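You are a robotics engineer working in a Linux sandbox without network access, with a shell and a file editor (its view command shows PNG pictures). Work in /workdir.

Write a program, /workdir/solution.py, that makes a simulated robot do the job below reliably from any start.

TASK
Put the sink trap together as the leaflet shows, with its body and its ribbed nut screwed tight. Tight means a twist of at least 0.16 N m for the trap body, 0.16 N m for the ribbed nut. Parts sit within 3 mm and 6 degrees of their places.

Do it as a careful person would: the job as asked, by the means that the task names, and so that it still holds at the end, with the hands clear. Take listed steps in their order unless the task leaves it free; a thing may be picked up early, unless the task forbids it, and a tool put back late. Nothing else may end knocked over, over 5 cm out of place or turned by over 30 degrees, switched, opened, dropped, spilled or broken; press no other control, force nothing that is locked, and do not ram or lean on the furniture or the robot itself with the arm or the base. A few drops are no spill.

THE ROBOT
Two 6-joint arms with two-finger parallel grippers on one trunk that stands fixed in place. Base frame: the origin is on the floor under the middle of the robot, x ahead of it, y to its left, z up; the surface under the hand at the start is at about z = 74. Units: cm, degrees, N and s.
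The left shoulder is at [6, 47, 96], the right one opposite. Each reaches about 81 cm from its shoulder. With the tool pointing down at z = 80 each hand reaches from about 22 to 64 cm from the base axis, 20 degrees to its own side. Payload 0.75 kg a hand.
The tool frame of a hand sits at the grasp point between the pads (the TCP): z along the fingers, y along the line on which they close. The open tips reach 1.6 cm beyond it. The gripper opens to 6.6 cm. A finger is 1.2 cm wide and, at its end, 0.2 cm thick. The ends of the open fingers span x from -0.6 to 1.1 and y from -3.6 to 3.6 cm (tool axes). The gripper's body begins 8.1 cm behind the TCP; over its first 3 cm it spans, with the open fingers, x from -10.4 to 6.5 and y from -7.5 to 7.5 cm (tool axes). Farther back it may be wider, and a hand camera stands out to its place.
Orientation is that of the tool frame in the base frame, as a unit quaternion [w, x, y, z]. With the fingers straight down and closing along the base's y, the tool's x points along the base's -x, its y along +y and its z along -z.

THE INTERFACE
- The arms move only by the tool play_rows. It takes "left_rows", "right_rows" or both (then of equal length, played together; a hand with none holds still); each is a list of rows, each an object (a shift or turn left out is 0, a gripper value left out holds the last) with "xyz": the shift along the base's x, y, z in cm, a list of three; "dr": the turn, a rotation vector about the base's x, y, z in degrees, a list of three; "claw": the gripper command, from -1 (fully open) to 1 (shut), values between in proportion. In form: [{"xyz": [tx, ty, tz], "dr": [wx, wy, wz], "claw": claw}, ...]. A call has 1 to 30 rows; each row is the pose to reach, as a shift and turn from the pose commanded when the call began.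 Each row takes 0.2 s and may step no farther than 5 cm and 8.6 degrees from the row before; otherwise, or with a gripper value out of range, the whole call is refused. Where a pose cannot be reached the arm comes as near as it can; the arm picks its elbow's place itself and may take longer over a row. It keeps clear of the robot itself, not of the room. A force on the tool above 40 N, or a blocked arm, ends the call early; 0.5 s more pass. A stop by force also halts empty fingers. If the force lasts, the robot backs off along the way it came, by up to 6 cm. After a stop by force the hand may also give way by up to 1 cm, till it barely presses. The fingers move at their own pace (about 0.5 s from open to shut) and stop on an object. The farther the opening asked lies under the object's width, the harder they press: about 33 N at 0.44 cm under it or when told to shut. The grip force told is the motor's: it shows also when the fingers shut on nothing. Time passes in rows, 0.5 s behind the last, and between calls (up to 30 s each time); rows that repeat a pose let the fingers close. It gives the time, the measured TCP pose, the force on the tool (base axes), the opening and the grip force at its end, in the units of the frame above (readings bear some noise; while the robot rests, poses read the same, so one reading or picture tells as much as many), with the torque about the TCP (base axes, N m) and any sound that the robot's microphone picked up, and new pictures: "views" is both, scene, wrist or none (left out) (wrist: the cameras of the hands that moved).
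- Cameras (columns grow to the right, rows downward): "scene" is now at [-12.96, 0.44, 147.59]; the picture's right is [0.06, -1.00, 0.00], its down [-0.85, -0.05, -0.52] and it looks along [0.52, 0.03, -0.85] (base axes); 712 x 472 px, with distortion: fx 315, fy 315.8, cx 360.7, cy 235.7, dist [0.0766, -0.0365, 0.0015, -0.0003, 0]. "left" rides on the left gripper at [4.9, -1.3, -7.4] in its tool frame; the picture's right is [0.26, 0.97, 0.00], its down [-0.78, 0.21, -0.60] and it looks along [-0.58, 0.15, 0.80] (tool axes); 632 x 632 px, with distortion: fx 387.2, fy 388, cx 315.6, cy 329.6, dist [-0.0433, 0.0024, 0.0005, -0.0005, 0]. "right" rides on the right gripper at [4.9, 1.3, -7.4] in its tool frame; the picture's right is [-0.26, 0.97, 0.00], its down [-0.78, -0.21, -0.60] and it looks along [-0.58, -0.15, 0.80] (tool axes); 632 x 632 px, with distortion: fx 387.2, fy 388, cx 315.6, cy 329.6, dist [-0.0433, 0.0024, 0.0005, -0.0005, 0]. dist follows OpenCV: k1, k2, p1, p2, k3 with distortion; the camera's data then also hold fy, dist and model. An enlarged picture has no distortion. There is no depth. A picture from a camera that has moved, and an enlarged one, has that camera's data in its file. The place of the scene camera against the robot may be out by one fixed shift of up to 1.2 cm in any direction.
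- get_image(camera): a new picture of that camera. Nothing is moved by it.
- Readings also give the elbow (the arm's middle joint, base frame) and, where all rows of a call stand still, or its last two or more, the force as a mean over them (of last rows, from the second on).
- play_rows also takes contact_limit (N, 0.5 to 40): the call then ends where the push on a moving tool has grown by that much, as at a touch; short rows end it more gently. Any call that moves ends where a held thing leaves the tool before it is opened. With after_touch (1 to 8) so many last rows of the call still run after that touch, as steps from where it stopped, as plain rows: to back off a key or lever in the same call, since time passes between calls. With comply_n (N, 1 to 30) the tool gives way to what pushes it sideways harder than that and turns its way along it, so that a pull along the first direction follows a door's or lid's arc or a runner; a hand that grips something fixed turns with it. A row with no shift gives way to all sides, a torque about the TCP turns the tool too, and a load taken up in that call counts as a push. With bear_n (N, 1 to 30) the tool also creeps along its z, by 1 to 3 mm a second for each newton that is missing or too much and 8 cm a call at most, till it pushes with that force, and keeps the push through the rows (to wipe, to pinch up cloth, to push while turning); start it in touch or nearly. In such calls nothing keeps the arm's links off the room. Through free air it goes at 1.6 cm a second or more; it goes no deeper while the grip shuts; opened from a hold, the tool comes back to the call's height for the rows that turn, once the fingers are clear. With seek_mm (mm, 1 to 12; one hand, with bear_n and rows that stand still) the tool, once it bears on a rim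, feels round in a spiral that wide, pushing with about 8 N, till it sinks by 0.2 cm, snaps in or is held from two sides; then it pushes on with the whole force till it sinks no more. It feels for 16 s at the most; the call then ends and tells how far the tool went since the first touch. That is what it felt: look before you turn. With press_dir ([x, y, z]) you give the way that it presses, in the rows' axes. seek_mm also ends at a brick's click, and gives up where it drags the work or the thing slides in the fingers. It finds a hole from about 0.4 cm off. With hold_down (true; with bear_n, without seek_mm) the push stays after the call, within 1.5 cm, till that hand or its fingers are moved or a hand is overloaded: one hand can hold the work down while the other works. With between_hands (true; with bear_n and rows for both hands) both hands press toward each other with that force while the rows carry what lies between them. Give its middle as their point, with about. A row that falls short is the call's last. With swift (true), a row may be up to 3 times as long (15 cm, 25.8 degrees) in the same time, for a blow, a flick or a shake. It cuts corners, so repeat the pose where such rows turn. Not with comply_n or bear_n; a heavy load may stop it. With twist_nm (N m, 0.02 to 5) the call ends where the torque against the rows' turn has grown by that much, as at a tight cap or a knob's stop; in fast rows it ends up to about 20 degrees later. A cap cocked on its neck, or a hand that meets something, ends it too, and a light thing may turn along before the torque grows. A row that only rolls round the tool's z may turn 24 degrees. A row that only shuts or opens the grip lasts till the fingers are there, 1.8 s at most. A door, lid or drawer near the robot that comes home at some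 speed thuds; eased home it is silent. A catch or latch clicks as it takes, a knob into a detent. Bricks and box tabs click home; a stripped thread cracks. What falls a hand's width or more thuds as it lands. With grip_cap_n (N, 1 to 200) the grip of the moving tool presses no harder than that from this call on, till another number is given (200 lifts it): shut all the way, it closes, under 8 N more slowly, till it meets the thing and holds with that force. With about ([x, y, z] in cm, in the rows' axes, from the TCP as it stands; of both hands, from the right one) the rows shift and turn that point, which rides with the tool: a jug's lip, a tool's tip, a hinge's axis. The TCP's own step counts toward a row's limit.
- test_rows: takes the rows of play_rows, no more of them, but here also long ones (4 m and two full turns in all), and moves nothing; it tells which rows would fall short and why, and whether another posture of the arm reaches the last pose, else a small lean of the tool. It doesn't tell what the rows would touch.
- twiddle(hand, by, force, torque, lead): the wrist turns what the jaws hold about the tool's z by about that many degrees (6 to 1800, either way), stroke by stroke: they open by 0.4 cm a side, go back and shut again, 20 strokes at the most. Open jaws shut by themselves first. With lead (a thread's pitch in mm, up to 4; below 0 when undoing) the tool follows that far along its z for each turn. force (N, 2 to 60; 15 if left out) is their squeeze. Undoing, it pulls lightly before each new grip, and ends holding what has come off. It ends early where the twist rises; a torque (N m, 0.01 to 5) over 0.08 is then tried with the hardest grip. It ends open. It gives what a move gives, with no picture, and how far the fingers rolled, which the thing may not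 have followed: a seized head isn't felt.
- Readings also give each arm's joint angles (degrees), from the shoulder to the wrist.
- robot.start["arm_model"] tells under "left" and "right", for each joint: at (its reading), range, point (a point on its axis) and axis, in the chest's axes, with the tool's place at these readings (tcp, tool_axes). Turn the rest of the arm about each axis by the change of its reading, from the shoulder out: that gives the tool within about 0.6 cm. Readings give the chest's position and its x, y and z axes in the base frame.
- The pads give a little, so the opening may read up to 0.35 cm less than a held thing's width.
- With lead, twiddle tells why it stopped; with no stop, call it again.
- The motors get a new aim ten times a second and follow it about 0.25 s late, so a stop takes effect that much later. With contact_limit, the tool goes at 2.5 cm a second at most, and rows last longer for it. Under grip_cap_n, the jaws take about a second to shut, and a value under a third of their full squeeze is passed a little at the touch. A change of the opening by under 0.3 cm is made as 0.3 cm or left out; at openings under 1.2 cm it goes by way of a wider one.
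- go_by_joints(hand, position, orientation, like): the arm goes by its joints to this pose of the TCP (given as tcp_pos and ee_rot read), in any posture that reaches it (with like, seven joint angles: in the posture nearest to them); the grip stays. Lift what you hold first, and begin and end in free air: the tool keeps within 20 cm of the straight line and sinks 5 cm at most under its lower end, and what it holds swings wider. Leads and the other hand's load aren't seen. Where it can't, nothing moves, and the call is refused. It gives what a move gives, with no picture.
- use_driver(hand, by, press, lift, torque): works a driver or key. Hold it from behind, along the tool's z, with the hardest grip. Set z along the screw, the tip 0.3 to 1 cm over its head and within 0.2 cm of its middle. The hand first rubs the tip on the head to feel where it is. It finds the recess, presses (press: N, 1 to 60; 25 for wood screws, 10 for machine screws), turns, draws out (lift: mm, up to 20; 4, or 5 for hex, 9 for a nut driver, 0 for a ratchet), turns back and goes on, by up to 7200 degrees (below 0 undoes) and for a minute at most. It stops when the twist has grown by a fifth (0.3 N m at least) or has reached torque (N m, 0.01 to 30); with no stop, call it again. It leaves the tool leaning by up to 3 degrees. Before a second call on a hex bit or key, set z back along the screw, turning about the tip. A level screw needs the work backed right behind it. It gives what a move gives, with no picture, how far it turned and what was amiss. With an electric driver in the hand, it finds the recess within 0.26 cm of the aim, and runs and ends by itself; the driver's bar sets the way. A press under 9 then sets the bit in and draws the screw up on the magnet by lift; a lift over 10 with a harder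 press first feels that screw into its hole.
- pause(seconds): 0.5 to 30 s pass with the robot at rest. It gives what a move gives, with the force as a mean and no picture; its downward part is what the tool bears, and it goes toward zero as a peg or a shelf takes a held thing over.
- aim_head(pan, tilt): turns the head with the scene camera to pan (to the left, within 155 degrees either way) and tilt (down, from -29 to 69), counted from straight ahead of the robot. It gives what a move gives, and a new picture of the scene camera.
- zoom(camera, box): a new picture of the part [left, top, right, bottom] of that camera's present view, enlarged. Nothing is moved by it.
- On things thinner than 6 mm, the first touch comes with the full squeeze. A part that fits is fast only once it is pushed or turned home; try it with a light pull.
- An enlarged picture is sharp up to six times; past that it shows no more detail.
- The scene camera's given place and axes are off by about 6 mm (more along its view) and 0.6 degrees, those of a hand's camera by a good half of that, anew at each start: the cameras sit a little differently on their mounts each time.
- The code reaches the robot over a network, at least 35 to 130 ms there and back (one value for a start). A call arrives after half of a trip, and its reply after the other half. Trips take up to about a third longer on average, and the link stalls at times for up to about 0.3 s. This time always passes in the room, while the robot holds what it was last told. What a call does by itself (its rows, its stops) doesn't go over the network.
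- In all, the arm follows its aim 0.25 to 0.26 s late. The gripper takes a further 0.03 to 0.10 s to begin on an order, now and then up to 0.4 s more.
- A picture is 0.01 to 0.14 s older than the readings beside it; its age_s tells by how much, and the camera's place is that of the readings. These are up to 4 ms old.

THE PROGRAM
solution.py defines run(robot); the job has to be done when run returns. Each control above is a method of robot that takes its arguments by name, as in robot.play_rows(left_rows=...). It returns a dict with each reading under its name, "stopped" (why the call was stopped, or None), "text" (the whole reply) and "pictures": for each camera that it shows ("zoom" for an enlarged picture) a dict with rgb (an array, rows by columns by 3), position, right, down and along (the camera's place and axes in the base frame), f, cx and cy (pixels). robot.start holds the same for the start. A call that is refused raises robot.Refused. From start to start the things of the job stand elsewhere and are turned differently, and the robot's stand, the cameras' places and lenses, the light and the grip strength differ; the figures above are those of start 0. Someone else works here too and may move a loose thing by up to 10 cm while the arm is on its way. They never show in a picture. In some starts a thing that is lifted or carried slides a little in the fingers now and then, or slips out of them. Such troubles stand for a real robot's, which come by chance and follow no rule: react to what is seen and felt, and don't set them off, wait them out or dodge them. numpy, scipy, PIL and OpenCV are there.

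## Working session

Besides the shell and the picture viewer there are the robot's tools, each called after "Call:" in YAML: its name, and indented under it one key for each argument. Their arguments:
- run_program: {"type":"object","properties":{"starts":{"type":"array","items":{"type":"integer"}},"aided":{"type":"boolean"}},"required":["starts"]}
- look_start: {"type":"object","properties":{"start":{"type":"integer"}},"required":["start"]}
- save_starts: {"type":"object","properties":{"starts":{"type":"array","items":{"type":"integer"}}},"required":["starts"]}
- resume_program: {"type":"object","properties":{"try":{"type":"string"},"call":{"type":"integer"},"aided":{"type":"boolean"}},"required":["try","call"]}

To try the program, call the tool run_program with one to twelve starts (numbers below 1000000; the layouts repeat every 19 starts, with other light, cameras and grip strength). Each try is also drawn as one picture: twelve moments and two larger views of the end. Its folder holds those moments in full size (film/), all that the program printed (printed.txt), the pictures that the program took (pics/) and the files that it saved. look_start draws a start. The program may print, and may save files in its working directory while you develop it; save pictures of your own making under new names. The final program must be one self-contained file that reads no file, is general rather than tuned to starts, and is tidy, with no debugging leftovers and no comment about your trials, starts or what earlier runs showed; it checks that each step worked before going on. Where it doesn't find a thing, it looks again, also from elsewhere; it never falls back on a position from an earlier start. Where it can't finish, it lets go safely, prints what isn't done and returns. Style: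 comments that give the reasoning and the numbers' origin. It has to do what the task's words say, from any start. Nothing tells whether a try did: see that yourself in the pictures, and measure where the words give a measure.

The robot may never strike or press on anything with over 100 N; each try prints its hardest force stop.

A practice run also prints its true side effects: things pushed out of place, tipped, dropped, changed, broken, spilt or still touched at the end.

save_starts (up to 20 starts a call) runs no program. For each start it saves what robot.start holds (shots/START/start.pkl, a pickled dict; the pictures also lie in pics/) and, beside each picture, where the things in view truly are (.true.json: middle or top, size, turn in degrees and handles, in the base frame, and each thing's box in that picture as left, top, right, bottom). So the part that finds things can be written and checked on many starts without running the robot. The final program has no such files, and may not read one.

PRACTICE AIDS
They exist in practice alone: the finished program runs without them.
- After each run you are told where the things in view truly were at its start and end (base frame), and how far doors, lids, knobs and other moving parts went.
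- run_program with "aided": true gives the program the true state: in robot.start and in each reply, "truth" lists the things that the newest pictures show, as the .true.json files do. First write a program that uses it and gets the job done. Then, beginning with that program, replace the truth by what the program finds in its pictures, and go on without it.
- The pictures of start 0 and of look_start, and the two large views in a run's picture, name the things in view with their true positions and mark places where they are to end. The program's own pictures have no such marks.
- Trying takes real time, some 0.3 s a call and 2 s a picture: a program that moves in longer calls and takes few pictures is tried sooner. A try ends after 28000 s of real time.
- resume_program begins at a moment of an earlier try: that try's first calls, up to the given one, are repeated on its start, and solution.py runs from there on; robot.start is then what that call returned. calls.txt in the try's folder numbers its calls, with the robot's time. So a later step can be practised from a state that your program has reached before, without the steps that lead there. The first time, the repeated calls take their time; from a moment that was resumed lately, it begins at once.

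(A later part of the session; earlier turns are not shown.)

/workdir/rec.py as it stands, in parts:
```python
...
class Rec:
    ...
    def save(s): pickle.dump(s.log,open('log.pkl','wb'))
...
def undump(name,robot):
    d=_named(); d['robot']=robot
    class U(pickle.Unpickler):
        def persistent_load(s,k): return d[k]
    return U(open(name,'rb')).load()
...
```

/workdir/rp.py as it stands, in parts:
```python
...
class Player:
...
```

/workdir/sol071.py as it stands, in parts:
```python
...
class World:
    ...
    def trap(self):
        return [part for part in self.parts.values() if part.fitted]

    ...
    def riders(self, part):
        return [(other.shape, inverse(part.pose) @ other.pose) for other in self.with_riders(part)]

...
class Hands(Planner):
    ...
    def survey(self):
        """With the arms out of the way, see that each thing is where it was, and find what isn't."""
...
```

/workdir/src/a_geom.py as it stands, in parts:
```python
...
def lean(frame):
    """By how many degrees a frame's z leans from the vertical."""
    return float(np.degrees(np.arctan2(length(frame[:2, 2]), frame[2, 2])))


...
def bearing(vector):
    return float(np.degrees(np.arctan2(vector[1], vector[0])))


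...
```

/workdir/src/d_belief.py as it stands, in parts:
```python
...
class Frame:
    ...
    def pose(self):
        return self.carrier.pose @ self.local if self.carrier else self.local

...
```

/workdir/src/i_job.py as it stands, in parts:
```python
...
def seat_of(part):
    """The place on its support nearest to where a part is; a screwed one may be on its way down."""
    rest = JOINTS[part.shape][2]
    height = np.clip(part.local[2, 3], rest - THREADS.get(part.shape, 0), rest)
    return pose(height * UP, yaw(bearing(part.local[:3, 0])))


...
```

```bash
cd /workdir; ls runs | tail -70 | tr '\n' ' '; echo; for d in runs/081_start2*; do echo -n "$d: "; grep -E "^  inspect [0-9]+ body" $d/out.txt | sed -n '1p;$p' | grep -oE "bowl\[[^]]*\]" | tr '\n' ' ';  grep -E "^  inspect [0-9]+ nut" $d/out.txt | sed -n '1p;$p' | grep -oE "pipe\[[^]]*\]" | tr '\n' ' '; echo; done; cat x10.py x12.py | head -120
```

```text
055_start201 055_start202 055_start203 055_start204 055_start205 055_start206 055_start207 055_start208 055_start209 055_start210 055_start211 056_start204 057_start210 058_start210 059_start210 060_start210 061_start210 062_start210 063_start210 064_start210 065_start210 066_start210 067_start210 068_start210 069_start202 070_start202 071_start124 071_start125 071_start126 071_start127 071_start128 071_start129 071_start130 071_start131 071_start132 071_start133 071_start134 071_start135 072_start136 072_start137 072_start138 072_start139 072_start140 072_start141 072_start142 072_start143 072_start144 072_start145 072_start146 072_start147 073_start145 074_start145 075_start145 076_start202 077_start145 078_start202 079_start202 080_start202 081_start212 081_start213 081_start214 081_start215 081_start216 081_start217 081_start218 081_start219 081_start220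 081_start221 081_start222 081_start223 
runs/081_start212: bowl[43.1, 4.7] bowl[42.7, 5.1] pipe[42.5, 5.1] pipe[42.1, 5.4] 
runs/081_start213: bowl[42.2, -3.1] bowl[41.8, -4.1] pipe[41.9, -4.1] pipe[41.3, -4.9] 
runs/081_start214: bowl[31.5, 0.6] bowl[30.9, 1.6] pipe[31.4, 1.4] pipe[30.6, 2.4] 
runs/081_start215: bowl[31.2, 5.7] bowl[29.3, 7.8] pipe[29.2, 7.8] pipe[24.7, 9.6] 
runs/081_start216: bowl[25.7, -3.6] bowl[25.5, -4.6] pipe[25.5, -4.4] pipe[25.1, -5.1] 
runs/081_start217: bowl[36.2, -2.4] bowl[35.5, -3.1] pipe[35.6, -3.1] pipe[35.0, -3.4] 
runs/081_start218: bowl[31.2, 1.9] bowl[30.9, 2.5] pipe[31.9, 2.0] pipe[31.2, 2.8] 
runs/081_start219: bowl[40.5, 2.7] bowl[40.5, 2.7] 
runs/081_start220: bowl[26.2, -8.2] bowl[25.9, -9.7] pipe[26.0, -9.7] pipe[25.7, -10.9] 
runs/081_start221: bowl[31.2, -0.9] bowl[30.9, -1.2] pipe[31.0, -1.0] pipe[30.6, -1.6] 
runs/081_start222: bowl[31.2, 0.1] bowl[30.9, 0.8] pipe[30.8, 0.9] pipe[30.5, 1.5] 
runs/081_start223: bowl[26.3, -2.4] bowl[25.9, -3.2] pipe[25.9, -3.0] pipe[25.7, -3.5] 
# dev only: body and nut are first set down askew; after the nut, a lift test and an unscrewing test
TILTS=[7,7]; LAST=NUT
_restore=restore
def restore(robot):
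    W=_restore(robot)
    for p in (W.parts.values() if W else ()):
        for k,v in vars(Part(p.shape)).items(): vars(p).setdefault(k,v)
    return W
_done=set()
@_wrap(Job,'insert')
def _(old,self,arm,goal):
    part,support,(_,entry,rest)=arm.load,self.support(arm.load),JOINTS[arm.load.shape]
    if part.shape not in THREADS or part.shape in _done: return old(self,arm,goal)
    _done.add(part.shape)
    rng=np.random.default_rng(int(abs(support.pose[0,3])*1000)+(part.shape is NUT))
    tilt=TILTS[part.shape is NUT] if TILTS else rng.uniform(5,11); a=rng.uniform(0,360)
    self.aim(arm); mark=lambda h: apply(support.pose,h*UP)
    axes=turn(swing(goal[:3,2],support.pose[:3,2]))@goal[:3,:3]
    if part.shape is NUT:   # over the pipe first
        self.move(arm,arm.run_up(pose(mark(entry+1.3),axes)@inverse(part.local)),sinking=True)
        arm.glide(mark(entry+.25),part.local[:3,3]); self.aim(arm); arm.glide(mark(rest+1.0),part.local[:3,3])
        arm.rock(apply(part.local,1.6*UP),tilt*heading(a),0.1)
    else:
        self.move(arm,arm.run_up(pose(mark(entry+1.3),turn(tilt*heading(a))@axes)@inverse(part.local)),sinking=True)
        arm.glide(mark(entry+.5),part.local[:3,3]); self.aim(arm)
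    arm.glide(mark(rest-.5),part.local[:3,3] if part.shape is BODY else apply(part.local,0*UP))
    self.picture(arm.other.camera); LOG('  INJECT',part.shape.name,'%.1f %.0f'%(tilt,a),tr(self,part.shape.name,support.shape.name))
@_wrap(Job,'draw_up')
def _(old,self,arm,part):
    k=len(self.robot.log); t=old(self,arm,part)
    LOG('  DRAW',self.robot.n,*['%.2f/%.0f'%(c[arm.side+'_tcp_pos'][2],c[arm.side+'_force'][2]) for _,_,c in self.robot.log[k:]]); return t
class Enough(BaseException): pass
@_wrap(Job,'screw')
def _(old,self,part):
    old(self,part)
    if part.shape is not LAST: return
    arm=self.arms[np.argmin(self.reaches(part.pose[:3,3]))]; tips=PINCH*UP; T=self.robot.truth
    def over(h):
        tool=pose(apply(part.pose,(part.shape.height-.6)*UP)+h*UP+tips,DOWN)
        return tool@pose(axes=yaw(60-arm.solve(tool)[5]+arm.offset.value[5]))
    def st():
        self.picture(arm.other.camera); self.picture(self.scene)
        z=[T[n]['foot_top_z'][0] for n in('bowl','body','nut')]; y=[T[n]['yaw'] for n in('bowl','body','nut')]
        return 'z %.1f %.1f %.1f yaw %.0f %.0f %.0f'%(z[0],z[1]-z[0],z[2]-z[1],y[0],wrap(y[1]-y[0]),wrap(y[2]-y[1]))
    self.go(arm,over(2),sinking=True); arm.glide(apply(over(0),tips),tips); arm.open_to(0.0)
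    a=st(); low=apply(arm.pose,PINCH); self.withdraw(arm,1.8); b=st(); arm.glide(low,PINCH,within=.1); arm.settle()
    print('lift test:',a,'->',b)
    arm.send([arm.command+arm.push(24)]*2); tw=[]
    for _ in range(14):
        arm.send([arm.command-3*ROLL]); tw.append(-arm.twist)
    print('undoing twists',np.array(tw),st())
    arm.settle(); arm.open_to(opening(LAST)); self.withdraw(arm)
    raise Enough
_run=run
def run(robot):
    try: _run(robot)
    except Enough: pass
    for l in open('out.txt'):
        if any(w in l for w in ('INJECT','DRAW','TROUBLE','!!')): print(l.rstrip()[:110])
# dev only: body and nut are first set down askew and off centre
_done.update(THREADS); _done2=set(); DROP=None
@_wrap(Job,'insert')
def _(old,self,arm,goal):
    part,support,(_,entry,rest)=arm.load,self.support(arm.load),JOINTS[arm.load.shape]
    if part.shape not in THREADS or part.shape in _done2: return old(self,arm,goal)
    _done2.add(part.shape)
    rng=np.random.default_rng(int(abs(support.pose[0,3])*1000)+(part.shape is NUT)); a=bearing(goal[:3,0])+90+(0 if DROP else rng.uniform(-50,50))
    off,tilt=DROP[part.shape] if DROP else ((rng.uniform(.22,.45),0) if part.shape is BODY else (0,rng.uniform(9,14)))
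    self.aim(arm); mark=lambda h: apply(support.pose,h*UP)+off*heading(a-90)
    axes=turn(swing(goal[:3,2],support.pose[:3,2]))@goal[:3,:3]
    if part.shape is NUT:   # over the pipe first
        self.move(arm,arm.run_up(pose(mark(entry+1.3),axes)@inverse(part.local)),sinking=True)
        arm.glide(mark(entry+.25),part.local[:3,3]); self.aim(arm); arm.glide(mark(rest+1.0),part.local[:3,3])
        arm.rock(apply(part.local,1.6*UP),tilt*heading(a),0.1)
    else:
        self.move(arm,arm.run_up(pose(mark(entry+1.8),turn(tilt*heading(a))@axes)@inverse(part.local)),sinking=True)
        arm.glide(mark(entry+.8),part.local[:3,3]); self.aim(arm)
    arm.glide(mark(rest+(.2 if tilt==0 else -.5)),part.local[:3,3])
    self.picture(arm.other.camera); LOG('  INJECT',part.shape.name,'%.2f %.1f %.0f'%(off,tilt,a),tr(self,part.shape.name,support.shape.name))
```

```bash
cd /workdir; sed -n 1,147p src/f_world.py; sed -n 182,283p src/f_world.py; sed -n 204,232p runs/081_start219/out.txt; ls runs/081_start219 | tr '\n' ' '
```

```text
# ------------------------------------------------------------------------------------------
# The workplace: where things are, from the pictures.
# ------------------------------------------------------------------------------------------
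TABLE, BOARD, BOARD_SIZE = 74.0, 74.8, np.array([32.0, 86.0])       # the board is 8 mm thick
BARS = 0.8                      # the rings lie on two bars each, this high
# The parts' tints less the board's, and how far they stray with the light and the view.
WHITE, BLACK = (0.05, 0.35, -0.02), (-0.85, 0.25, -0.02)
TINTS = {BOWL: WHITE, BASKET: (-0.7, 0.07, 0.23), SEAL: BLACK, BODY: (0.25, 0.35, -0.02),
         PIPE: (-0.15, 0.27, -0.02), WASHER: (-0.4, 1.15, -0.16), NUT: WHITE, SOCKET: WHITE,
         GRID: (-0.3, 0.37, -0.02), STOPPER: BLACK}
TINT_SPREAD = np.array([0.4, 0.25, 0.1])


def attitudes(shape):
    """The ways in which a part can rest on a flat top, each with whether its bearing matters."""
    ways = [(np.eye(3), shape is BODY)]
    if shape in (BOWL, NUT, SOCKET, GRID):
        ways.append((pitch(180), False))
    if shape is BODY:       # on its side it rolls by 11 degrees either way, till the outlet bears
        ways += [(turn([90 * way, 0, 0]) @ yaw(-11 * way), True) for way in (1, -1)]
        ways.append((pitch(25.3), True))        # propped on its rim and the outlet's end
    elif shape not in (SEAL, WASHER, GRID):     # a tapered one lies with its axis off the level
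        ways.append((pitch(90 - {BASKET: 3, SOCKET: 11, STOPPER: -19}.get(shape, 0)), True))
    return ways


def resting(shape, axes, middle, level=BOARD):
    """The pose of a part with these axes, its middle over a place and its lowest point on a level."""
    place = np.r_[middle[:2], 0] - axes @ shape.middle
    return pose([*place[:2], level - (shape.skin @ axes[2]).min()], axes)


def tint_misfit(tint, expected):
    return np.square((tint - expected) / TINT_SPREAD).sum(-1)


def various(entries, count):
    """The first of some (merit, thing, view), but no more than three at one place."""
    kept = []
    for entry in entries:
        if len(kept) < count and sum(length(entry[1].middle - other[1].middle) < 3 for other in kept) < 3:
            kept.append(entry)
    return kept


class World:
    def __init__(self, robot):
        self.robot, self.belief = robot, Belief()
        self.arms = [Arm(robot, side, self.belief) for side in ("left", "right")]
        for arm, other in zip(self.arms, self.arms[::-1]):
            arm.other = other
            # The task gives the mounts' errors: some 3 mm and 0.3 degrees.
            arm.camera = self.belief.add(Camera(arm.side, robot.start["pictures"][arm.side], arm),
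                                         [0.3, 0.3, 0.4, 0.3, 0.3, 0.3])
            arm.fingers = self.belief.add(Part(FINGERS[1], fingers_at(WIDEST), arm), 0.0)
        picture = robot.aim_head(pan=0, tilt=50)["pictures"]["scene"]
        self.scene = self.belief.add(Camera("scene", picture), [1.0, 1.0, 1.0, 0.7, 0.7, 0.7])
        self.parts = {shape: self.belief.add(Part(shape), 0.0) for shape in PARTS}
        self.board = None       # its near right and far left corners
        self.bars = []          # points on the bars that the rings lie on
        self.site = None        # where the trap is built
        self.prepared = False   # whether the arms' errors have been learnt
        self.combed = 0         # how often the hands' cameras have searched the board

    def picture(self, camera, points=None):
        """A new view from a camera: all of it, or enlarged round some points."""
        wide = camera.wide
        if points is None:
            view = View(self.robot.get_image(camera=camera.name)["pictures"][camera.name])
        else:
            wide.pose = camera.pose
            pixels, size = wide.project(points), np.array([wide.width, wide.height])
            low, high = np.clip(pixels.min(0), 0, size), np.clip(pixels.max(0), 0, size)
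            half = size * np.clip(((high - low) / size).max(), 1 / 6, 1) / 2
            middle = np.clip((low + high) / 2, half, size - half)
            frame = np.r_[middle - half, middle + half].astype(int).tolist()
            view = View(self.robot.zoom(camera=camera.name, box=frame)["pictures"]["zoom"])
        view.camera, view.pose = camera, camera.pose
        return view

    def in_the_way(self, camera, part):
        """All that may hide a part from a camera."""
        things = [other.thing() for other in self.parts.values() if other.found and other is not part]
        for arm in self.arms:
            things.append(Thing(fingers_at(arm.width), arm.pose))
            if camera is not arm.camera:
                things.append(Thing([(PALM, np.eye(4))], arm.pose))
        return things

    def doubt(self, camera, part):
        """How the part's pose against the camera hangs on the belief, its covariance, and what
        the edges' noise doesn't cover: the models' sizes tell the distance to 0.5 % only."""
        middle, size = apply(part.pose, part.pivot), len(self.belief.cov)
        slope, sight = part.slope(middle, size) - camera.slope(middle, size), middle - camera.pose[:3, 3]
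        floor = np.diag(np.square([0.01] * 3 + [0.3] * 3))
        floor[:3, :3] += 0.005 ** 2 * np.outer(sight, sight)
        return slope, slope @ self.belief.cov @ slope.T, floor

    def fit(self, view, part):
        """A part's outline laid on a view's edges near where it is believed to be; None where too
        little of it would show to tell."""
        view.pose, thing = view.camera.pose, part.thing()
        others = self.in_the_way(view.camera, part)
        if thing.outline(view, others)[3].sum() < 6:
            return None
        _, doubt, floor = self.doubt(view.camera, part)
        locate(view, thing, others, 2.5 * doubt + 9 * floor)
        return thing

    def measure(self, view, part, match=0.4):
        """Learn from a part's fit.  Returns whether it is there, or None if the view can't tell.
        A true fit has 50 to 90 % of its outline on edges, the bare board gives under 20 %."""
        thing = self.fit(view, part)
        return thing and bool(thing.match > match and thing.seen > 5 and self.learn(view, part, thing))

    def measure_from(self, guesses, spread, views, part):
        """Measure a part anew from the best of several guesses of its pose on its carrier."""
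        def merit(guess):
            part.local = guess
            things = [self.fit(view, part) for view in views]
            return sum((thing.match - 0.3) * thing.seen for thing in things if thing)
        self.belief.forget(part, spread)
        part.local = max(guesses, key=merit) if len(guesses) > 1 else guesses[0]
        return any([self.measure(view, part) for view in views])

    def learn(self, view, part, thing):
        """The filter's update by a fit, unless that lies too far from what was expected."""
        normal, pull = thing.evidence
        normal = normal + 1e-6 * np.eye(6)
        fit, total = inverse(view.pose) @ thing.pose, np.zeros(len(self.belief.cov))
        for _ in range(3):      # the first errors are several degrees, so the update is iterated
            view.pose = view.camera.pose
            slope, doubt, floor = self.doubt(view.camera, part)
            evidence = pull + normal @ (part.thing().motion_to(view.pose @ fit) + slope @ total)
            blend = np.linalg.inv(np.eye(6) + normal @ (doubt + floor))
            surprise = np.linalg.solve(normal, evidence) @ blend @ evidence
            if surprise > 40 and not total.any():       # chance gives some 6, hardly ever 25
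                return False
            gain = self.belief.cov @ slope.T @ blend
            self.belief.nudge(gain @ evidence - total)
            total = gain @ evidence
        cov = self.belief.cov - gain @ normal @ slope @ self.belief.cov
        self.belief.cov = (cov + cov.T) / 2
        return True

    def trap(self):
        return [part for part in self.parts.values() if part.fitted]

    def lose(self, part):
        """A part isn't where it was, and so neither is what it carried."""
        part.found, part.fitted, part.carrier, part.tight = False, False, None, 0.0
        for other in self.parts.values():
            if other.carrier is part:
                self.lose(other)

    def with_riders(self, part):
        """A part, and for the bowl all that is fitted to it."""
        return self.trap() if part.shape is BOWL and part.fitted else [part]

    def riders(self, part):
        return [(other.shape, inverse(part.pose) @ other.pose) for other in self.with_riders(part)]

    def tipped(self, shape, place):
        """The axes of a part that stands half over the board's edge near a place, if one is near."""
        beyond = np.r_[self.board[0] - place[:2], place[:2] - self.board[1]]
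        angle = np.degrees(np.arcsin(min((BOARD - TABLE) / shape.radius, 0.4)))
        return [turn(angle * heading(270 + 90 * side)) for side in np.flatnonzero(np.abs(beyond) < 6)]

    def candidates(self, views, part, margin):
        """The likeliest poses of a part, or of the trap so far, on the board or within a margin."""
        shape, members = part.shape, self.riders(part)
        ways = [(np.eye(3), self.parts[BODY].fitted)] if len(members) > 1 else attitudes(shape)
        ways = [[yaw(angle) @ axes for angle in range(0, 360, 15 if matters else 360)] for axes, matters in ways]
        # An outline keeps its form over a sixth of the distance from the camera.
        step = min(np.linalg.norm(self.places(4, 0) - views[0].place, axis=1)) / 6
        rough = [[] for _ in range(len(ways) + 1)]
        for place in self.places(step, margin):
            view = min(views, key=lambda view: view.off_middle(place))
            level = self.level(place, 2.5) + BARS / 2 * (shape in RINGS)
            starts = [(kind, resting(shape, axes, place, level)) for kind, way in enumerate(ways) for axes in way]
            starts += [(-1, resting(shape, axes, place, TABLE)) for axes in self.tipped(shape, place)]
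            # At under 7 pixels to the cm, the rims of a part run together.
            for kind, start in starts if view.off_middle(place) < 1 and view.scale(place) > 7 else ():
                thing = Thing(members, start)
                for merit, move in slide_search(view, thing, (), 0.6 * step, rough=True):
                    moved = view.on_level(view.project(apply(move, thing.middle)), thing.middle[2])[0]
                    if self.level(moved, margin + 3) == BOARD and (kind >= 0 or self.level(moved, -2.5) < BOARD):
                        rough[kind].append((merit, Thing(members, pose(moved - thing.middle) @ start), view))
        board = {view: view.tint(self.places(2, -1)) for view in views}

        def merit_of(match, thing, view):
            return match - 0.1 * tint_misfit(view.tint(thing.face(view)) - board[view], TINTS[shape])
        for kind, entries in enumerate(rough):
            entries = various(sorted(entries, key=lambda entry: -entry[0]), 40)
            for _, thing, _ in various(sorted(entries, key=lambda entry: -merit_of(*entry)), 12):
                view, start = min(views, key=lambda view: view.off_middle(thing.middle)), thing.pose
                others = [other for other in self.in_the_way(view.camera, part) if other.may_hide(view.place, thing)]
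                settle(view, thing, others, start, np.diag(np.square(self.spread(part, start))),
                       reaches=(0.5, 0.3, 0.2, 0.12, 0.07, 0.05))
                # The plainest account is preferred: a part that stands, and as it was guessed to.
                # Long edges, as the board's, fit a lying part's sides but not its ends.
                strained = 0.05 * (kind > 0 and shape is not BODY) + 0.004 * abs(lean(thing.pose) - lean(start))
                strained += 0.1 * sum(length((thing.middle - wrong)[:2]) < 6 for wrong in part.denied)
                if (thing.seen > 8 and self.level(thing.middle, margin) == BOARD
                        and view.shows(view.project(skin(members, thing.pose))).mean() > 0.8):
                    yield merit_of((thing.match + thing.least_match) / 2, thing, view) - strained, part, thing, view

    def spread(self, part, at):
        """How well a part's pose is known from its resting on something alone."""
        low = apply(at, part.shape.skin)
        low = low[low[:, 2] < low[:, 2].min() + 1]
        # The scene camera may be out by 1.5 cm, and a part that is over the board's edge tips.
        if (self.level(low, -1.0) < self.level(low, 2.5)).any():
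            return 3, 3, 0.5, 10, 10, 10
        if part.shape in RINGS:         # it may be on its bars or beside them
            return 3, 3, 0.4, 3, 3, 1
        return (3, 3, 0.02, 0.1, 0.1, 10) if abs(at[2, 2]) > 0.99 else (3, 3, 0.1, 3, 3, 10)

    def search(self, views, parts, margin=2.0):
        """Find some parts anywhere.  The fits that account for the most outline come first, and
        what they hide or stand on is no longer open to the others."""
        for part in self.trap():
            part.found = self.parts[BOWL].found
        # A white part on the white table is fainter than any other part's edges, so those go.
        for view in views if parts else ():
            view.blank([skin([member], thing.pose) for thing in self.in_the_way(view.camera, None)
                        for member in thing.members])
        fits = [fit for part in parts for fit in self.candidates(views, part, margin) if fit[0] > 0.25]
        for part in parts:
            part.hint = None
        for merit, part, thing, view in sorted(fits, key=lambda fit: (0.2 - fit[0]) * np.sqrt(fit[2].seen)):
            others = self.in_the_way(view.camera, part)
            if (part.found or part.hint is not None or len(thing.face(view, others)) < 0.5 * len(thing.face(view))
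                    or any(gap(other.members, other.pose, skin(thing.members, thing.pose)) < -0.4 for other in others)):
                continue
            if merit < 0.4:     # wrong fits come to 0.35, and so may a true one on the white table
                part.hint = thing.middle
                continue
            spread = self.spread(part, thing.pose)
            locate(view, thing, others, np.diag(np.minimum(spread, [0.5] * 3 + [5] * 3) ** 2))
            part.local, part.finder = thing.pose, view.camera
            if spread[3] < 1:
                part.local = resting(part.shape, upright(thing.pose)[:3, :3], thing.middle, self.level(thing.middle))
            self.belief.forget(part, spread)
            part.found = self.learn(view, part, thing)
        for part in self.trap():
            part.found = self.parts[BOWL].found
  TROUBLE 236 the fingers didn't get the body
== screw the body tight (again)  t 410.3 n 243 (call 243)
     m 250 scene bowl - 0.18/18 [0. 0. 0.] rot 0.0 lean 0.6 [40.6   2.92 74.8 ]
     m 250 scene pipe + 0.56/29 [ 0. -0. -0.] rot 0.0 lean 0.1 [53.51  3.31 74.8 ]
     m 250 scene washer + 0.71/28 [-0. -0.  0.] rot 0.0 lean 1.3 [ 34.7  -18.45  75.54]
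     m 250 scene nut + 0.77/47 [-0.  0.  0.] rot 0.0 lean 0.1 [33.97 -5.13 74.8 ]
     m 250 scene socket + 0.70/66 [-0.  0.  0.] rot 0.0 lean 0.1 [ 35.76 -41.23  74.81]
     m 250 scene grid + 0.77/50 [ 0. -0. -0.] rot 0.3 lean 0.1 [ 34.95 -29.82  74.79]
     m 250 scene stopper + 0.73/35 [-0.  0. -0.] rot 0.0 lean 0.0 [ 49.46 -10.73  74.79]
  search 250 **bowl
     m 252 left nut + 0.62/9 [ 0. -0.  0.] rot 0.0 lean 0.1 [33.97 -5.13 74.8 ]
     m 252 left pipe ? 0.00/0 [0. 0. 0.] rot 0.0 lean 0.1 [53.51  3.31 74.8 ]
     m 252 left stopper + 0.65/35 [-0.01  0.   -0.  ] rot 0.0 lean 0.0 [ 49.45 -10.72  74.79]
     m 252 left washer ? 0.00/0 [0. 0. 0.] rot 0.0 lean 1.3 [ 34.7  -18.45  75.54]
     m 252 left grid ? 0.00/0 [0. 0. 0.] rot 0.0 lean 0.1 [ 34.95 -29.82  74.79]
  search 252 **bowl
     m 255 right washer + 0.71/29 [ 0.01  0.01 -0.  ] rot 0.0 lean 1.3 [ 34.71 -18.44  75.54]
     m 255 right nut + 0.74/49 [-0.03 -0.03 -0.01] rot 0.1 lean 0.1 [33.94 -5.16 74.79]
     m 255 right stopper + 0.65/24 [-0.01 -0.   -0.  ] rot 0.0 lean 0.0 [ 49.41 -10.74  74.79]
     m 255 right pipe + 0.62/39 [-0.01  0.01 -0.  ] rot 0.3 lean 0.1 [53.46  3.29 74.79]
  search 255 **bowl
     m 258 left pipe + 0.63/25 [-0.01 -0.    0.  ] rot 0.1 lean 0.1 [53.45  3.29 74.8 ]
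     m 258 left stopper + 0.72/32 [-0.01  0.    0.  ] rot 0.0 lean 0.0 [ 49.4  -10.74  74.79]
  search 258 **bowl
     m 260 left nut ? 0.00/0 [0. 0. 0.] rot 0.0 lean 0.1 [33.94 -5.15 74.8 ]
     m 260 left pipe + 0.53/40 [-0.01  0.01 -0.  ] rot 0.0 lean 0.1 [53.44  3.31 74.79]
     m 260 left stopper ? 0.00/0 [0. 0. 0.] rot 0.0 lean 0.0 [ 49.4  -10.73  74.79]
  search 260 **bowl
     m 263 right stopper + 0.79/33 [-0.05 -0.03  0.  ] rot 0.1 lean 0.0 [ 49.34 -10.76  74.8 ]
calls.txt film film.png insp_0112_basket.pkl insp_0154_seal.pkl insp_0170_seal.pkl insp_0214_body.pkl insp_0228_body.pkl log.pkl m0216_left_body.jpg m0216_left_bowl.jpg m0216_right_body.jpg m0230_left_body.jpg m0250_scene_bowl.jpg m0291_left_pipe.jpg m0338_left_stopper.jpg m0408_left_pipe.jpg m0455_left_stopper.jpg out.txt pics printed.txt solution.py state_1259.50_30.70_37.84.pkl state_126.30_30.31_38.23.pkl state_134.60_30.31_38.23.pkl state_1525.00_30.73_37.96.pkl state_1799.50_30.72_38.02.pkl state_195.20_39.84_2.28.pkl state_2.40_27.56_9.16.pkl state_2070.20_30.67_37.80.pkl state_278.20_40.52_2.03.pkl state_363.60_40.27_3.16.pkl state_410.30_40.46_2.15.pkl state_687.70_30.63_38.00.pkl state_80.10_30.32_38.22.pkl state_973.20_30.57_38.09.pkl 
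```

```bash
cd /workdir; sed -n 1,48p src/h_hands.py; cat rec.py | head -150; sed -n 228,262p runs/081_start219/calls.txt | cut -c1-110
```

```text
# ------------------------------------------------------------------------------------------
# Handling: looking, picking up and putting down.
# ------------------------------------------------------------------------------------------
# How far things may have strayed since they were last seen, the likely case first: a part on the
# board, and one in the fingers (it slides along the pads, and turns about the line between them).
NUDGES = ([0.05, 0.05, 0.01, 0.1, 0.1, 0.5], [0.6, 0.6, 0.3, 4, 4, 8])
SLIDES = ([0.08, 0.01, 0.08, 0.3, 1.5, 0.3], [0.5, 0.05, 0.5, 3, 10, 3])


def corners(points, margin):
    return np.array(list(itertools.product(*zip(points.min(0) - margin, points.max(0) + margin))))


def fits_width(arm, shape):
    """Are the fingers shut on this part?  The pads give by up to 0.35 cm."""
    return max(GRIPS[shape][0] - 0.5, 0.06) < arm.width < GRIPS[shape][0] + (0.12 if shape in RINGS else 0.3)


class Hands(Planner):
    def load_of(self, arm):
        return [(shape, arm.load.local @ at) for shape, at in self.riders(arm.load)] if arm.load else []

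    def move(self, arm, path, sinking=False):
        arm.parked = False
        if not arm.follow(path, sinking):
            raise Trouble(f"the {arm.side} arm was stopped ({arm.stopped})")

    def go(self, arm, tool, sinking=False):
        """Take the tool to a pose by a clear route."""
        end = arm.run_up(tool) if sinking else [arm.solve(tool)]
        if arm.freedom(end[-1]) < -4:
            raise Trouble("a pose is out of reach")
        path = Room(self, arm).route(end[0], arm.width, self.load_of(arm))
        if path is not None:
            self.move(arm, path + end[1:], sinking)
        elif arm.other.parked or arm.other.load:
            raise Trouble("there is no clear way for the arm")
        else:
            self.park(arm.other)
            self.go(arm, tool, sinking)

    def park(self, arm):
        if not arm.parked:
            self.go(arm, arm.parking)
            arm.parked = True

# ---- dev only: recorder / checkpoints / logging
import pickle, os, glob, io, traceback, time as _time
np.set_printoptions(precision=2,suppress=True,linewidth=220)
DRAW=False; TROUBLED=False
def LOG(*a): print(*a,file=open('out.txt','a'))
class Rec:
    def __init__(s,robot):
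        s.r=robot; s.start=robot.start; s.Refused=robot.Refused; s.log=[]; s.truth={}; s.n=0; s.t=0; s.fmax=0; s.keep('start',{},robot.start)
    def keep(s,name,kw,r):
        c=dict(r); c['pictures']={k:{a:b for a,b in p.items() if a!='rgb'} for k,p in r.get('pictures',{}).items()}; c.pop('text',None)
        s.log.append((name,kw,c)); s.t=r.get('time_s',s.t)
        for t in r.get('truth') or []: s.truth[t['name'].split()[-1]]=dict(t,n=s.n)
        for l in (r.get('text') or '').split('\n'):
            if any(w in l for w in ('sound','heard','thud','crack','click')) or (l.startswith('stopped') and 'torque grew' not in l): LOG('  !!',s.n,name,l[:200])
    def __getattr__(s,name):
        def call(**kw):
            s.n+=1
            try: r=getattr(s.r,name)(**kw)
            except s.Refused as e: LOG('  !! refused',s.n,name,str(e)[:300]); raise
            s.keep(name,kw,r); return r
        return call
    def save(s): pickle.dump(s.log,open('log.pkl','wb'))
def _named():
    d={k:v for k,v in globals().items() if isinstance(v,(Shape,type))}
    d['F1'],d['F-1']=FINGERS[1],FINGERS[-1]; return d
def dump(W,what,name):
    ids={id(v):k for k,v in _named().items() if not isinstance(v,type) or v.__module__==World.__module__}; ids[id(W.robot)]='robot'
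    class P(pickle.Pickler):
        def persistent_id(s,o): return ids.get(id(o))
        def reducer_override(s,o):
            if id(type(o)) in ids and not isinstance(o,type):
                d=dict(o.__dict__)
                if isinstance(o,View): d['_edges']={}; d['_layers']={}; d['rgb']=None
                return object.__new__,(type(o),),d
            return NotImplemented
    P(open(name,'wb')).dump(what)
def undump(name,robot):
    d=_named(); d['robot']=robot
    class U(pickle.Unpickler):
        def persistent_load(s,k): return d[k]
    return U(open(name,'rb')).load()
def checkpoint(W,label):
    W.arms[0].call(W.robot.pause,seconds=0.5)
    r=W.robot; key='%.2f_%.2f_%.2f'%(r.t,*r.log[-1][2]['left_tcp_pos'][:2])
    dump(W,(W,r.truth,r.n),f'state_{key}.pkl'); LOG('== %s  t %.1f n %d (call %d)'%(label,r.t,r.n,len(r.log)-1))
def restore(robot):
    if not robot.start.get('time_s'): return None
    key='%.2f_%.2f_%.2f'%(robot.start['time_s'],*robot.start['left_tcp_pos'][:2]); fs=sorted(glob.glob(f'/workdir/runs/*/state_{key}.pkl'))
    if not fs: fs=sorted(glob.glob('/workdir/runs/*/state_%.2f_*.pkl'%robot.start['time_s']))
    W,T,n=undump(fs[-1],robot); robot.truth={**T,**robot.truth}; robot.n=n
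    for a in W.arms: a.note(robot.start)
    return W
def tr(W,*names):
    return ' '.join('%s%s t%d z%.1f%s'%(n[:4],t['centre'][:2],t['tilt'],t['foot_top_z'][0],'' if W.robot.n-t['n']<4 else '?') for n in names for t in [W.robot.truth.get(n)] if t)
def _wrap(cls,name):
    def deco(f):
        old=getattr(cls,name); setattr(cls,name,lambda self,*a,**k: f(old,self,*a,**k))
    return deco
@_wrap(World,'fit')
def _(old,self,view,part):
    t=old(self,view,part); self._fit=t and (t.match,t.seen); return t
@_wrap(World,'measure')
def _(old,self,view,part,**k):
    before=part.pose; ok=old(self,view,part,**k); d=Thing(part.members,before).motion_to(part.pose)
    LOG('     m',self.robot.n,view.camera.name,part.shape.name,{True:'+',False:'-',None:'?'}[ok],'%.2f/%.0f'%(self._fit or (0,0)),d[:3],'rot %.1f lean %.1f'%(length(d[3:]),lean(part.pose)),part.pose[:3,3])
    view.pose=view.camera.pose
    if DRAW or ok is False:
        im=cv2.cvtColor(view.rgb,cv2.COLOR_RGB2BGR)
        for u,v in part.thing().outline(view,self.in_the_way(view.camera,part))[1]: cv2.circle(im,(int(u*8),int(v*8)),6,(0,0,255),-1,16,3)
        cv2.imwrite('m%04d_%s_%s.jpg'%(self.robot.n,view.camera.name,part.shape.name),im)
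    return ok
@_wrap(World,'search')
def _(old,self,views,parts,**k):
    old(self,views,parts,**k)
    if parts: LOG('  search',self.robot.n,*['%s%s l%.0f'%(p.shape.name[:4],p.pose[:2,3],lean(p.pose)) if p.found else '**'+p.shape.name for p in parts])
@_wrap(Arm,'shift')
def _(old,self,steps,**k):
    old(self,steps,**k)
    if getattr(self,'_goal',None) is not None:
        self._trace.append('%.0f,%.0f,%.0f(%.0f|%.0f)'%(*(100*(self._goal[0]-apply(self.pose,self._goal[1]))@yaw(self.angles[0])),100*self.behind(),self.force[2]))
@_wrap(Arm,'glide')
def _(old,self,goal,point,**k):
    self._goal=(goal,point); self._trace=['%.0f,%.0f,%.0f(|%.0f)'%(*(100*(goal-apply(self.pose,point))@yaw(self.angles[0])),self.force[2])]
    ok=old(self,goal,point,**k); self._goal=None
    LOG('    glide',self.robot.n,ok,*self._trace); return ok
@_wrap(Hands,'pick')
def _(old,self,part,plan):
    g=plan.grip; LOG('  pick',part.shape.name,plan.arm.side,'cost %.1f slant %.0f'%(plan.cost,-np.degrees(np.arctan2(g[2,0],-g[2,2]))),'q',plan.arm.solve(part.pose@g).round(0),'->',plan.arm.solve(plan.goal@g).round(0),plan.goal[:3,3],tr(self,part.shape.name))
    old(self,part,plan); LOG('  held',self.robot.n,plan.arm.width,'lean %.1f'%lean(part.pose),tr(self,part.shape.name))
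@_wrap(Job,'aim')
def _(old,self,arm,**k):
    old(self,arm,**k); p=arm.load; s=self.support(p); rel=inverse(s.pose)@p.pose
    LOG('   aim',self.robot.n,rel[:3,3]@s.pose[:3,:3].T@yaw(arm.angles[0]),'lean %.1f'%lean(rel),tr(self,p.shape.name,s.shape.name))
@_wrap(Job,'inspect')
def _(old,self,part,cameras,*a,**k):
    dump(self,(self,part,cameras,len(self.robot.log)),'insp_%04d_%s.pkl'%(self.robot.n,part.shape.name))
    old(self,part,cameras,*a,**k); LOG('  inspect',self.robot.n,part.shape.name,part.found,part.fitted,part.local[:3,3],'lean %.1f'%lean(part.local),tr(self,part.shape.name,self.support(part).shape.name))
@_wrap(Job,'stroke')
def _(old,self,arm,part,way):
    k=len(self.robot.log); t=old(self,arm,part,way)
    LOG('  stroke',self.robot.n,way,'%.2f'%t,*['%.0f:%.2f/%.0f'%(c[arm.side+'_joint angles'][6],-Rotation.from_quat(np.roll(c[arm.side+'_ee_rot'],-1)).as_matrix()[:,2]@c[arm.side+'_torque'],length(c[arm.side+'_force'])) for _,_,c in self.robot.log[k:]]); return t
@_wrap(Job,'advance')
def _(old,self,troubled):
    checkpoint(self,self.left_to_do()[0][0]+(' (again)' if troubled else ''))
    try: old(self,troubled)
    except Trouble as e: LOG('  TROUBLE',self.robot.n,e); raise
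    except Exception: LOG('  TROUBLE (bug)',traceback.format_exc()); raise
@_wrap(Job,'prepare')
def _(old,self):
    old(self); LOG('  board',self.board.mean(0),tr(self,'board'),*[a.offset.value for a in self.arms])
    LOG('  errors',*['%s%s'%(s.name[:3],(p.pose[:2,3]-self.robot.truth[s.name]['centre'][:2]).round(1)) for s,p in self.parts.items() if s.name in self.robot.truth and s is not BODY])
_Job=Job
def run(robot):
    robot=Rec(robot); t0=_time.time()
    try:
        job=restore(robot) or Job(robot); job.work()
        print('left:',[n for n,_,_ in job.left_to_do()][:1],'twists',[round(job.parts[s].tight,2) for s in THREADS],'calls',robot.n,'t',robot.t,'real %.0f'%(_time.time()-t0))
    except Exception: LOG(traceback.format_exc()); print(traceback.format_exc()[-600:])
    finally: robot.save()
228 391.8 s play_rows
229 391.9 s zoom
230 392.0 s zoom
231 394.8 s play_rows
232 396.2 s play_rows
233 397.5 s play_rows
234 398.9 s play_rows
235 400.3 s play_rows
236 401.9 s play_rows
237 402.7 s go_by_joints
238 404.1 s play_rows
239 405.7 s play_rows
240 406.4 s go_by_joints
241 407.6 s play_rows
242 409.2 s play_rows
243 410.3 s pause
244 416.9 s play_rows
245 418.1 s play_rows
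246 422.7 s play_rows
247 422.8 s zoom
248 422.9 s zoom
249 423.0 s zoom
250 423.1 s zoom
251 433.7 s play_rows
252 433.8 s get_image
253 460.6 s play_rows
254 464.4 s play_rows
255 464.5 s get_image
256 490.4 s play_rows
257 495.3 s play_rows
258 495.4 s get_image
259 513.1 s play_rows
260 513.2 s get_image
261 537.6 s play_rows
262 542.2 s play_rows
```

```bash
cd /workdir; grep -n "def look_round" -B1 -A62 src/h_hands.py; python3 - <<'E'
from PIL import Image
fs=['m0216_left_body.jpg','m0230_left_body.jpg','m0250_scene_bowl.jpg']
ims=[Image.open('runs/081_start219/'+f) for f in fs]
W=sum(i.width for i in ims); H=max(i.height for i in ims)
o=Image.new('RGB',(W,H)); x=0
for i in ims: o.paste(i,(x,0)); x+=i.width
o.save('v/m.png')
E
```

```text
85-
86:    def look_round(self, view):
87-        """Measure all that stands well inside a view, the nearest first.  Returns who wasn't there.
88-        While the arm's errors are large a wrong first fit would spoil all the others, so it is
89-        taken back unless most of them bear it out."""
90-        middles = {part: apply(part.pose, part.pivot) for part in self.parts.values()
91-                   if part.found and not part.carrier}
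92-        parts = sorted((part for part in middles if view.off_middle(middles[part]) < 0.9),
93-                       key=lambda part: length(middles[part] - view.place))
94-        before = self.belief.copy()
95-        for first in range(len(parts)):
96-            there = {part: self.measure(view, part) for part in parts[first:] + parts[:first]}
97-            absent = [part for part in parts if there[part] is False]
98-            if sum(map(bool, there.values())) > len(absent):
99-                return [part for part in absent if length(middles[part] - view.place) < 35]
100-            self.belief.revert(before)
101-        return []
102-
103-    def see_fingers(self, view, arm):
104-        """Learn a camera's mount from its own hand.  A fit to the fingers' outline has 95 % on edges.
105-        One that takes a cut-out for it has up to 90 %, so fits from all over the doubt compete; that
106-        is largest along the view."""
107-        _, doubt, floor = self.doubt(arm.camera, arm.fingers)
108-        things = [Thing(arm.fingers.members, pose(view.pose[:3, :3] @ shift) @ arm.pose)
109-                  for shift in itertools.product((-0.3, 0, 0.3), (-0.3, 0, 0.3), np.linspace(-1.5, 1.5, 7))]
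110-        for thing in things:
111-            settle(view, thing, (), arm.pose, 2.5 * doubt + 9 * floor)
112-        best = max(things, key=lambda thing: thing.match)
113-        return best.match > 0.92 and self.learn(view, arm.fingers, best)
114-
115-    def calibrate(self, arm):
116-        """The arm's offsets and its camera's mount are learnt from safely above the parts, where the
117-        dark fingers show well against the board."""
118-        (near, right), (_, left) = self.board
119-        arm.open_to(WIDEST)
120-        seen = False
121-        for x, y, z, side, slant in ((12, 20, 95, -35, 15), (14, 6, 93, -55, 30), (16, 26, 92, 20, 5)):
122-            tool = pose([near + x, (left + right) / 2 + y * arm.sign, z], yaw(side * arm.sign) @ pitch(-slant) @ DOWN)
123-            if arm.freedom(arm.solve(tool)) > 3:
124-                self.go(arm, tool)
125-                view = self.picture(arm.camera)
126-                seen = self.see_fingers(view, arm) or seen
127-                self.look_round(view)
128-        self.park(arm)
129-        if not seen:
130-            raise Trouble(f"the {arm.side} fingers aren't to be made out")
131-
132-    def missing(self):
133-        return [part for part in self.parts.values() if not part.found and not part.carrier]
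134-
135-    def survey(self):
136-        """With the arms out of the way, see that each thing is where it was, and find what isn't."""
137-        for arm in self.arms:
138-            self.park(arm)
139-        views = self.tiles()
140-        for part in self.parts.values():
141-            if part.found and not part.carrier:
142-                self.belief.loosen(part, [0.1, 0.1, 0, 0, 0, 0])
143-                there = self.measure(min(views, key=lambda view: view.off_middle(part.pose[:3, 3])), part)
144-                # What only a hand's camera could make out isn't expected to show from here.
145-                part.found = there is not False or part.finder is not self.scene
146-        self.search(views, self.missing())
147-
148-    def overlook(self, point, attempt):
```

View /workdir/v/m.png

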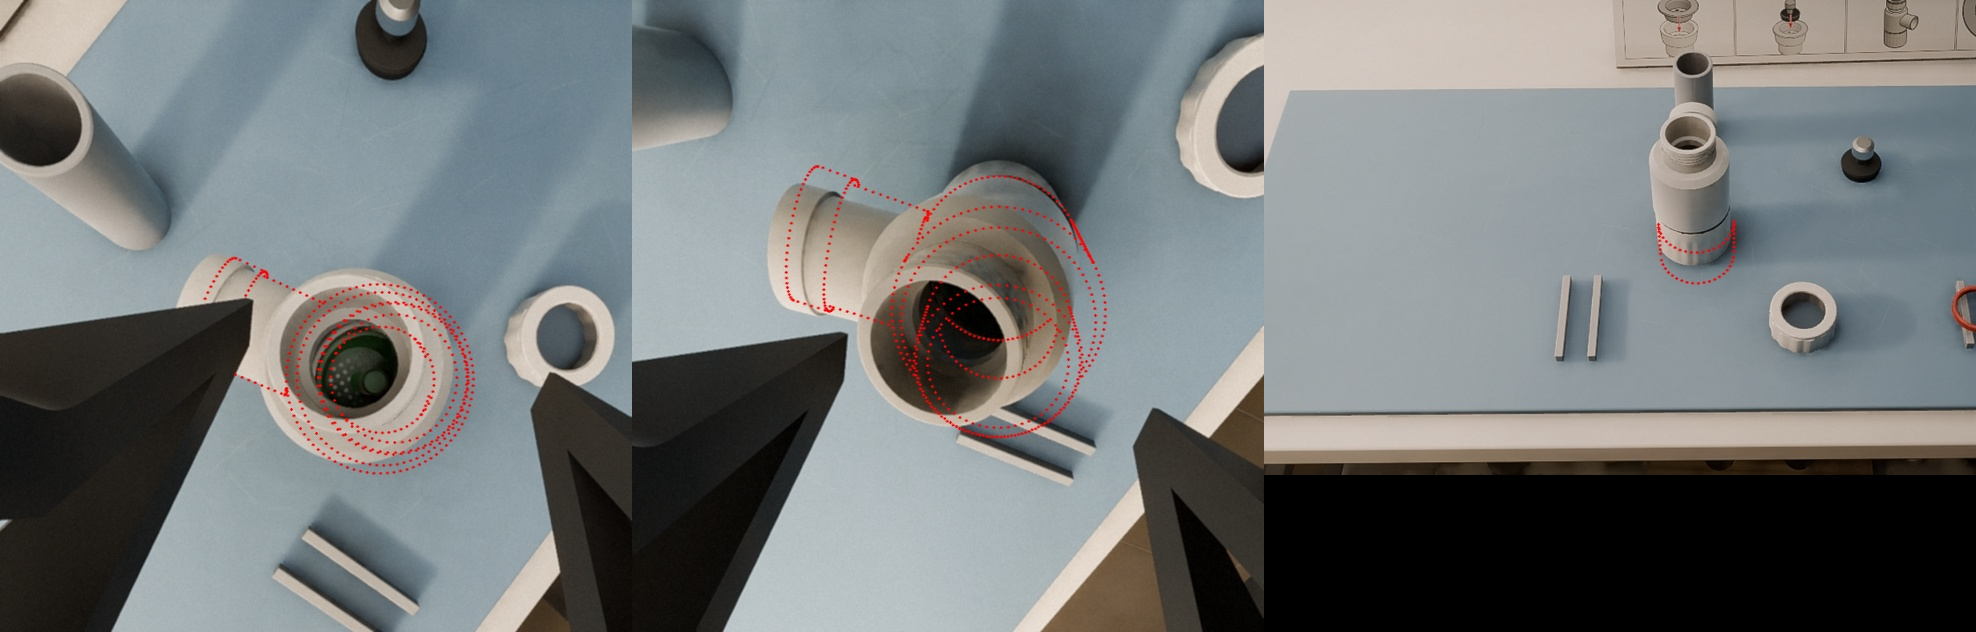

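```bash
cd /workdir; ls -t t*.py | head -8; cat $(ls -t t*.py | xargs grep -l "insp_" | head -1); ls runs/081_start219/pics | sed -n 1,200p | grep -E "^(24[0-9]|25[0-5])" ; python3 - <<'E'
import re,glob,collections
c=collections.Counter()
for f in glob.glob('runs/0[5-8]*_start*/out.txt'):
    L=open(f).read().split('\n')
    for i,l in enumerate(L):
        m=re.match(r'  inspect (\d+) (body|nut) ',l)
        if m:
            ms=[x.split() for x in L[max(0,i-40):i] if x.startswith('     m %s '%m.group(1)) and x.split()[3]==m.group(2)]
            key=''.join(x[4] for x in ms[:2])+('perch' if len(ms)>2 else '')
            c[m.group(2),key]+=1
            if '-' in key and len(ms)==2: print(f[5:18],[' '.join(x[2:6]) for x in ms],l[:120])
print(c)
E
```

```text
t48.py
t47.py
t46.py
t45.py
t44.py
t42.py
t43.py
t41.py
import pickle,glob,os,re,sys,tempfile
from rp import Player,End
from mont import mont
exec(''.join(open(f).read() for f in sorted(glob.glob('/workdir/src/*.py')))+open('rec.py').read())
def LOG(*a): print(*a)
dump=lambda *a:None
DRAW=True
fs=[]
for d,i in (('054_start205',1),('054_start207',1),('050_start85',2)):
    d='/workdir/runs/'+d; tmp=tempfile.mkdtemp(); os.chdir(tmp)
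    f=sorted(glob.glob(d+'/insp_*_body.pkl'))[i]
    p=Player(d); r=Rec(p); W,part,cams,k=undump(f,r); p.k=k; r.n=int(os.path.basename(f)[5:9])
    mf=W.measure_from
    def spy(guesses,spread,views,part):
        W.belief.forget(part,spread)
        for g in guesses:
            part.local=g; th=[W.fit(v,part) for v in views]
            print('   guess %.2f'%g[2,3],[('%.2f/%.0f z%.2f'%(t.match,t.seen,(inverse(part.carrier.pose)@t.pose)[2,3])) if t else None for t in th],'%.1f'%sum((t.match-.3)*t.seen for t in th if t))
        return mf(guesses,spread,views,part)
    W.measure_from=spy
    W.inspect(part,cams); fs+=sorted(glob.glob(tmp+'/*.jpg'))
mont(fs,'/workdir/v/m.png',4,0.75)
242_right.json
242_right.png
246_zoom.json
246_zoom.png
247_zoom.json
247_zoom.png
253_zoom.json
253_zoom.png
254_zoom.json
254_zoom.png
255_zoom.json
255_zoom.png
077_start145/ ['left body + 0.55/51', 'right body - 0.20/64']   inspect 47 body True True [-0.25  0.21  5.3 ] lean 5.2 body[32.2, -1.9] t8 z78.9 bowl[31.2, -0.2] t0 z74.8
077_start145/ ['right body - 0.26/82', 'left body + 0.76/40']   inspect 62 body True True [-0.06  0.34  5.15] lean 5.6 body[32.2, -1.9] t8 z78.9 bowl[31.2, -0.2] t0 z74.8
081_start219/ ['left body - 0.18/81', 'right body + 0.42/50']   inspect 230 body True True [-0.13 -0.02  4.99] lean 1.7 body[42.7, 3.3] t10 z78.8 bowl[40.5, 2.7] t0 z74.8
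055_start204/ ['right body + 0.47/76', 'left body - 0.69/63']   inspect 314 body True True [-0.02 -0.03  4.53] lean 0.3 body[24.3, -3.4] t0 z79.4 bowl[25.7, -3.2] t0 z74.8
081_start215/ ['left body - 0.35/72', 'right body + 0.65/71']   inspect 236 body True True [ 0.15 -0.39  5.06] lean 6.6 body[30.1, 7.4] t9 z78.9 bowl[31.2, 5.7] t0 z74.8
081_start215/ ['left nut - 0.06/25', 'right nut + 0.62/20']   inspect 659 nut True True [ 0.12 -0.03  0.65] lean 2.8 nut[24.9, 9.5] t8 z85.5 pipe[24.7, 9.6] t6 z84.9
Counter({('body', '++'): 239, ('nut', '++'): 193, ('body', '--perch'): 7, ('body', '-+'): 3, ('body', '+-'): 2, ('nut', '--perch'): 1, ('nut', '-+'): 1})
```

```bash
cd /workdir; cat rp.py; cat > t49.py <<'E'
import pickle,glob,os,re,sys,tempfile
from rp import Player,End
exec(''.join(open(f).read() for f in sorted(glob.glob('/workdir/src/*.py')))+open('rec.py').read())
def LOG(*a): print(*a)
dump=lambda *a:None
d='/workdir/runs/081_start219'; tmp=tempfile.mkdtemp(); os.chdir(tmp)
p=Player(d); r=Rec(p); W,T,n=undump(glob.glob(d+'/state_410.30*')[0],r); p.k=n+1; r.n=n
oc=W.candidates
def spy(views,part,margin):
    fs=list(oc(views,part,margin))
    for m,_,t,v in sorted(fs,key=lambda f:-f[0])[:8]: print('cand %.2f match %.2f least %.2f seen %.0f'%(m,t.match,t.least_match,t.seen),t.pose[:3,3],'lean %.1f yaw %.0f'%(lean(t.pose),bearing(t.pose[:3,0])))
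    print([(s.name,a[:3,3]) for s,a in W.riders(part)])
    return fs
W.candidates=spy
for part in W.trap()[1:]: part.local=seat_of(part)
W.survey()
E
python3 t49.py; grep -n "least_match" -B6 -A3 src/c_vision.py
```

```text
# full replay of a recorded run
import pickle,glob,json,sys,os,cv2
def loadpic(f):
    d=json.load(open(f[:-4]+'.json')); d['rgb']=cv2.imread(f)[:,:,::-1].copy(); return d
class End(BaseException): pass
class Player:
    class Refused(Exception): pass
    cache={}
    def __init__(s,d,k=1):
        if d not in s.cache:
            log=pickle.load(open(d+'/log.pkl','rb'))
            fs=sorted(glob.glob(d+'/pics/*.png'),key=lambda f:int(os.path.basename(f).split('_')[0]))
            calls=[i for i,(n,_,c) in enumerate(log) if i and c['pictures']]
            s.cache[d]=log,dict(zip(calls,fs[-len(calls):]))
        s.log,s.files=s.cache[d]; s.k=k; s.d=d; s.start=dict(s.log[0][2]); s.last=10**9
        if k==1: s.start['pictures']={c:dict(p,rgb=loadpic(f'{d}/pics/000_{c}.png')['rgb']) for c,p in s.start['pictures'].items()}
    def __getattr__(s,name):
        def call(**kw):
            if s.k>=min(len(s.log),s.last): raise End()
            n,k,c=s.log[s.k]
            if n!=name: print('diverged',s.k,n,name); raise End()
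            c=dict(c); c['pictures']={a:dict(p,rgb=cv2.imread(s.files[s.k])[:,:,::-1].copy()) for a,p in c['pictures'].items()}
            s.k+=1; return c
        return call
if __name__=='__main__':
    d=os.path.abspath(sorted(glob.glob('runs/*'+sys.argv[1]))[-1])
    exec(''.join(open(f).read() for f in sorted(glob.glob('/workdir/src/*.py')))+open('rec.py').read())
    os.makedirs(d+'/re',exist_ok=True); os.chdir(d+'/re')
    p=Player(d); p.last=int(sys.argv[2]) if len(sys.argv)>2 else 10**9
    Rec.save=lambda s:None
    try: run(p)
    except End: print('end',p.k)
121-
122-    def __init__(self, members, at):
123-        self.members = members
124-        self.shape = members[0][0]
125-        self.pose = at.copy()
126-        self.match = self.seen = 0.0        # the share of its visible outline on edges; its length
127:        self.least_match = 0.0              # that share among the edges that run the worst way
128-        self.evidence = None                # the normal equations of the last fit
129-
130-    @property
--
259-        thing.evidence = normal, pull - normal @ step
260-    _, pixels, normals, weights = thing.outline(view, others)
261-    if len(pixels) >= 8:
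262-        merits = nearest_edges(view, pixels, normals, 0.02 * scale + 0.7)[1]
263-        thing.seen, thing.match = weights.sum(), weights @ merits / weights.sum()
264-        ways = weights * (normals @ [np.cos(np.arange(8) * np.pi / 8), np.sin(np.arange(8) * np.pi / 8)]).T ** 4
265:        thing.least_match = (ways @ merits / (ways.sum(1) + 1e-9)).min()
266-
267-
268-def locate(view, thing, others, doubt):
Traceback (most recent call last):
  File "/workdir/t49.py", line 7, in <module>
    p=Player(d); r=Rec(p); W,T,n=undump(glob.glob(d+'/state_410.30*')[0],r); p.k=n+1; r.n=n
                                 ~~~~~~^^^^^^^^^^^^^^^^^^^^^^^^^^^^^^^^^^^^
  File "<string>", line 2298, in undump
  File "<string>", line 2297, in persistent_load
KeyError: 'LAST'
```

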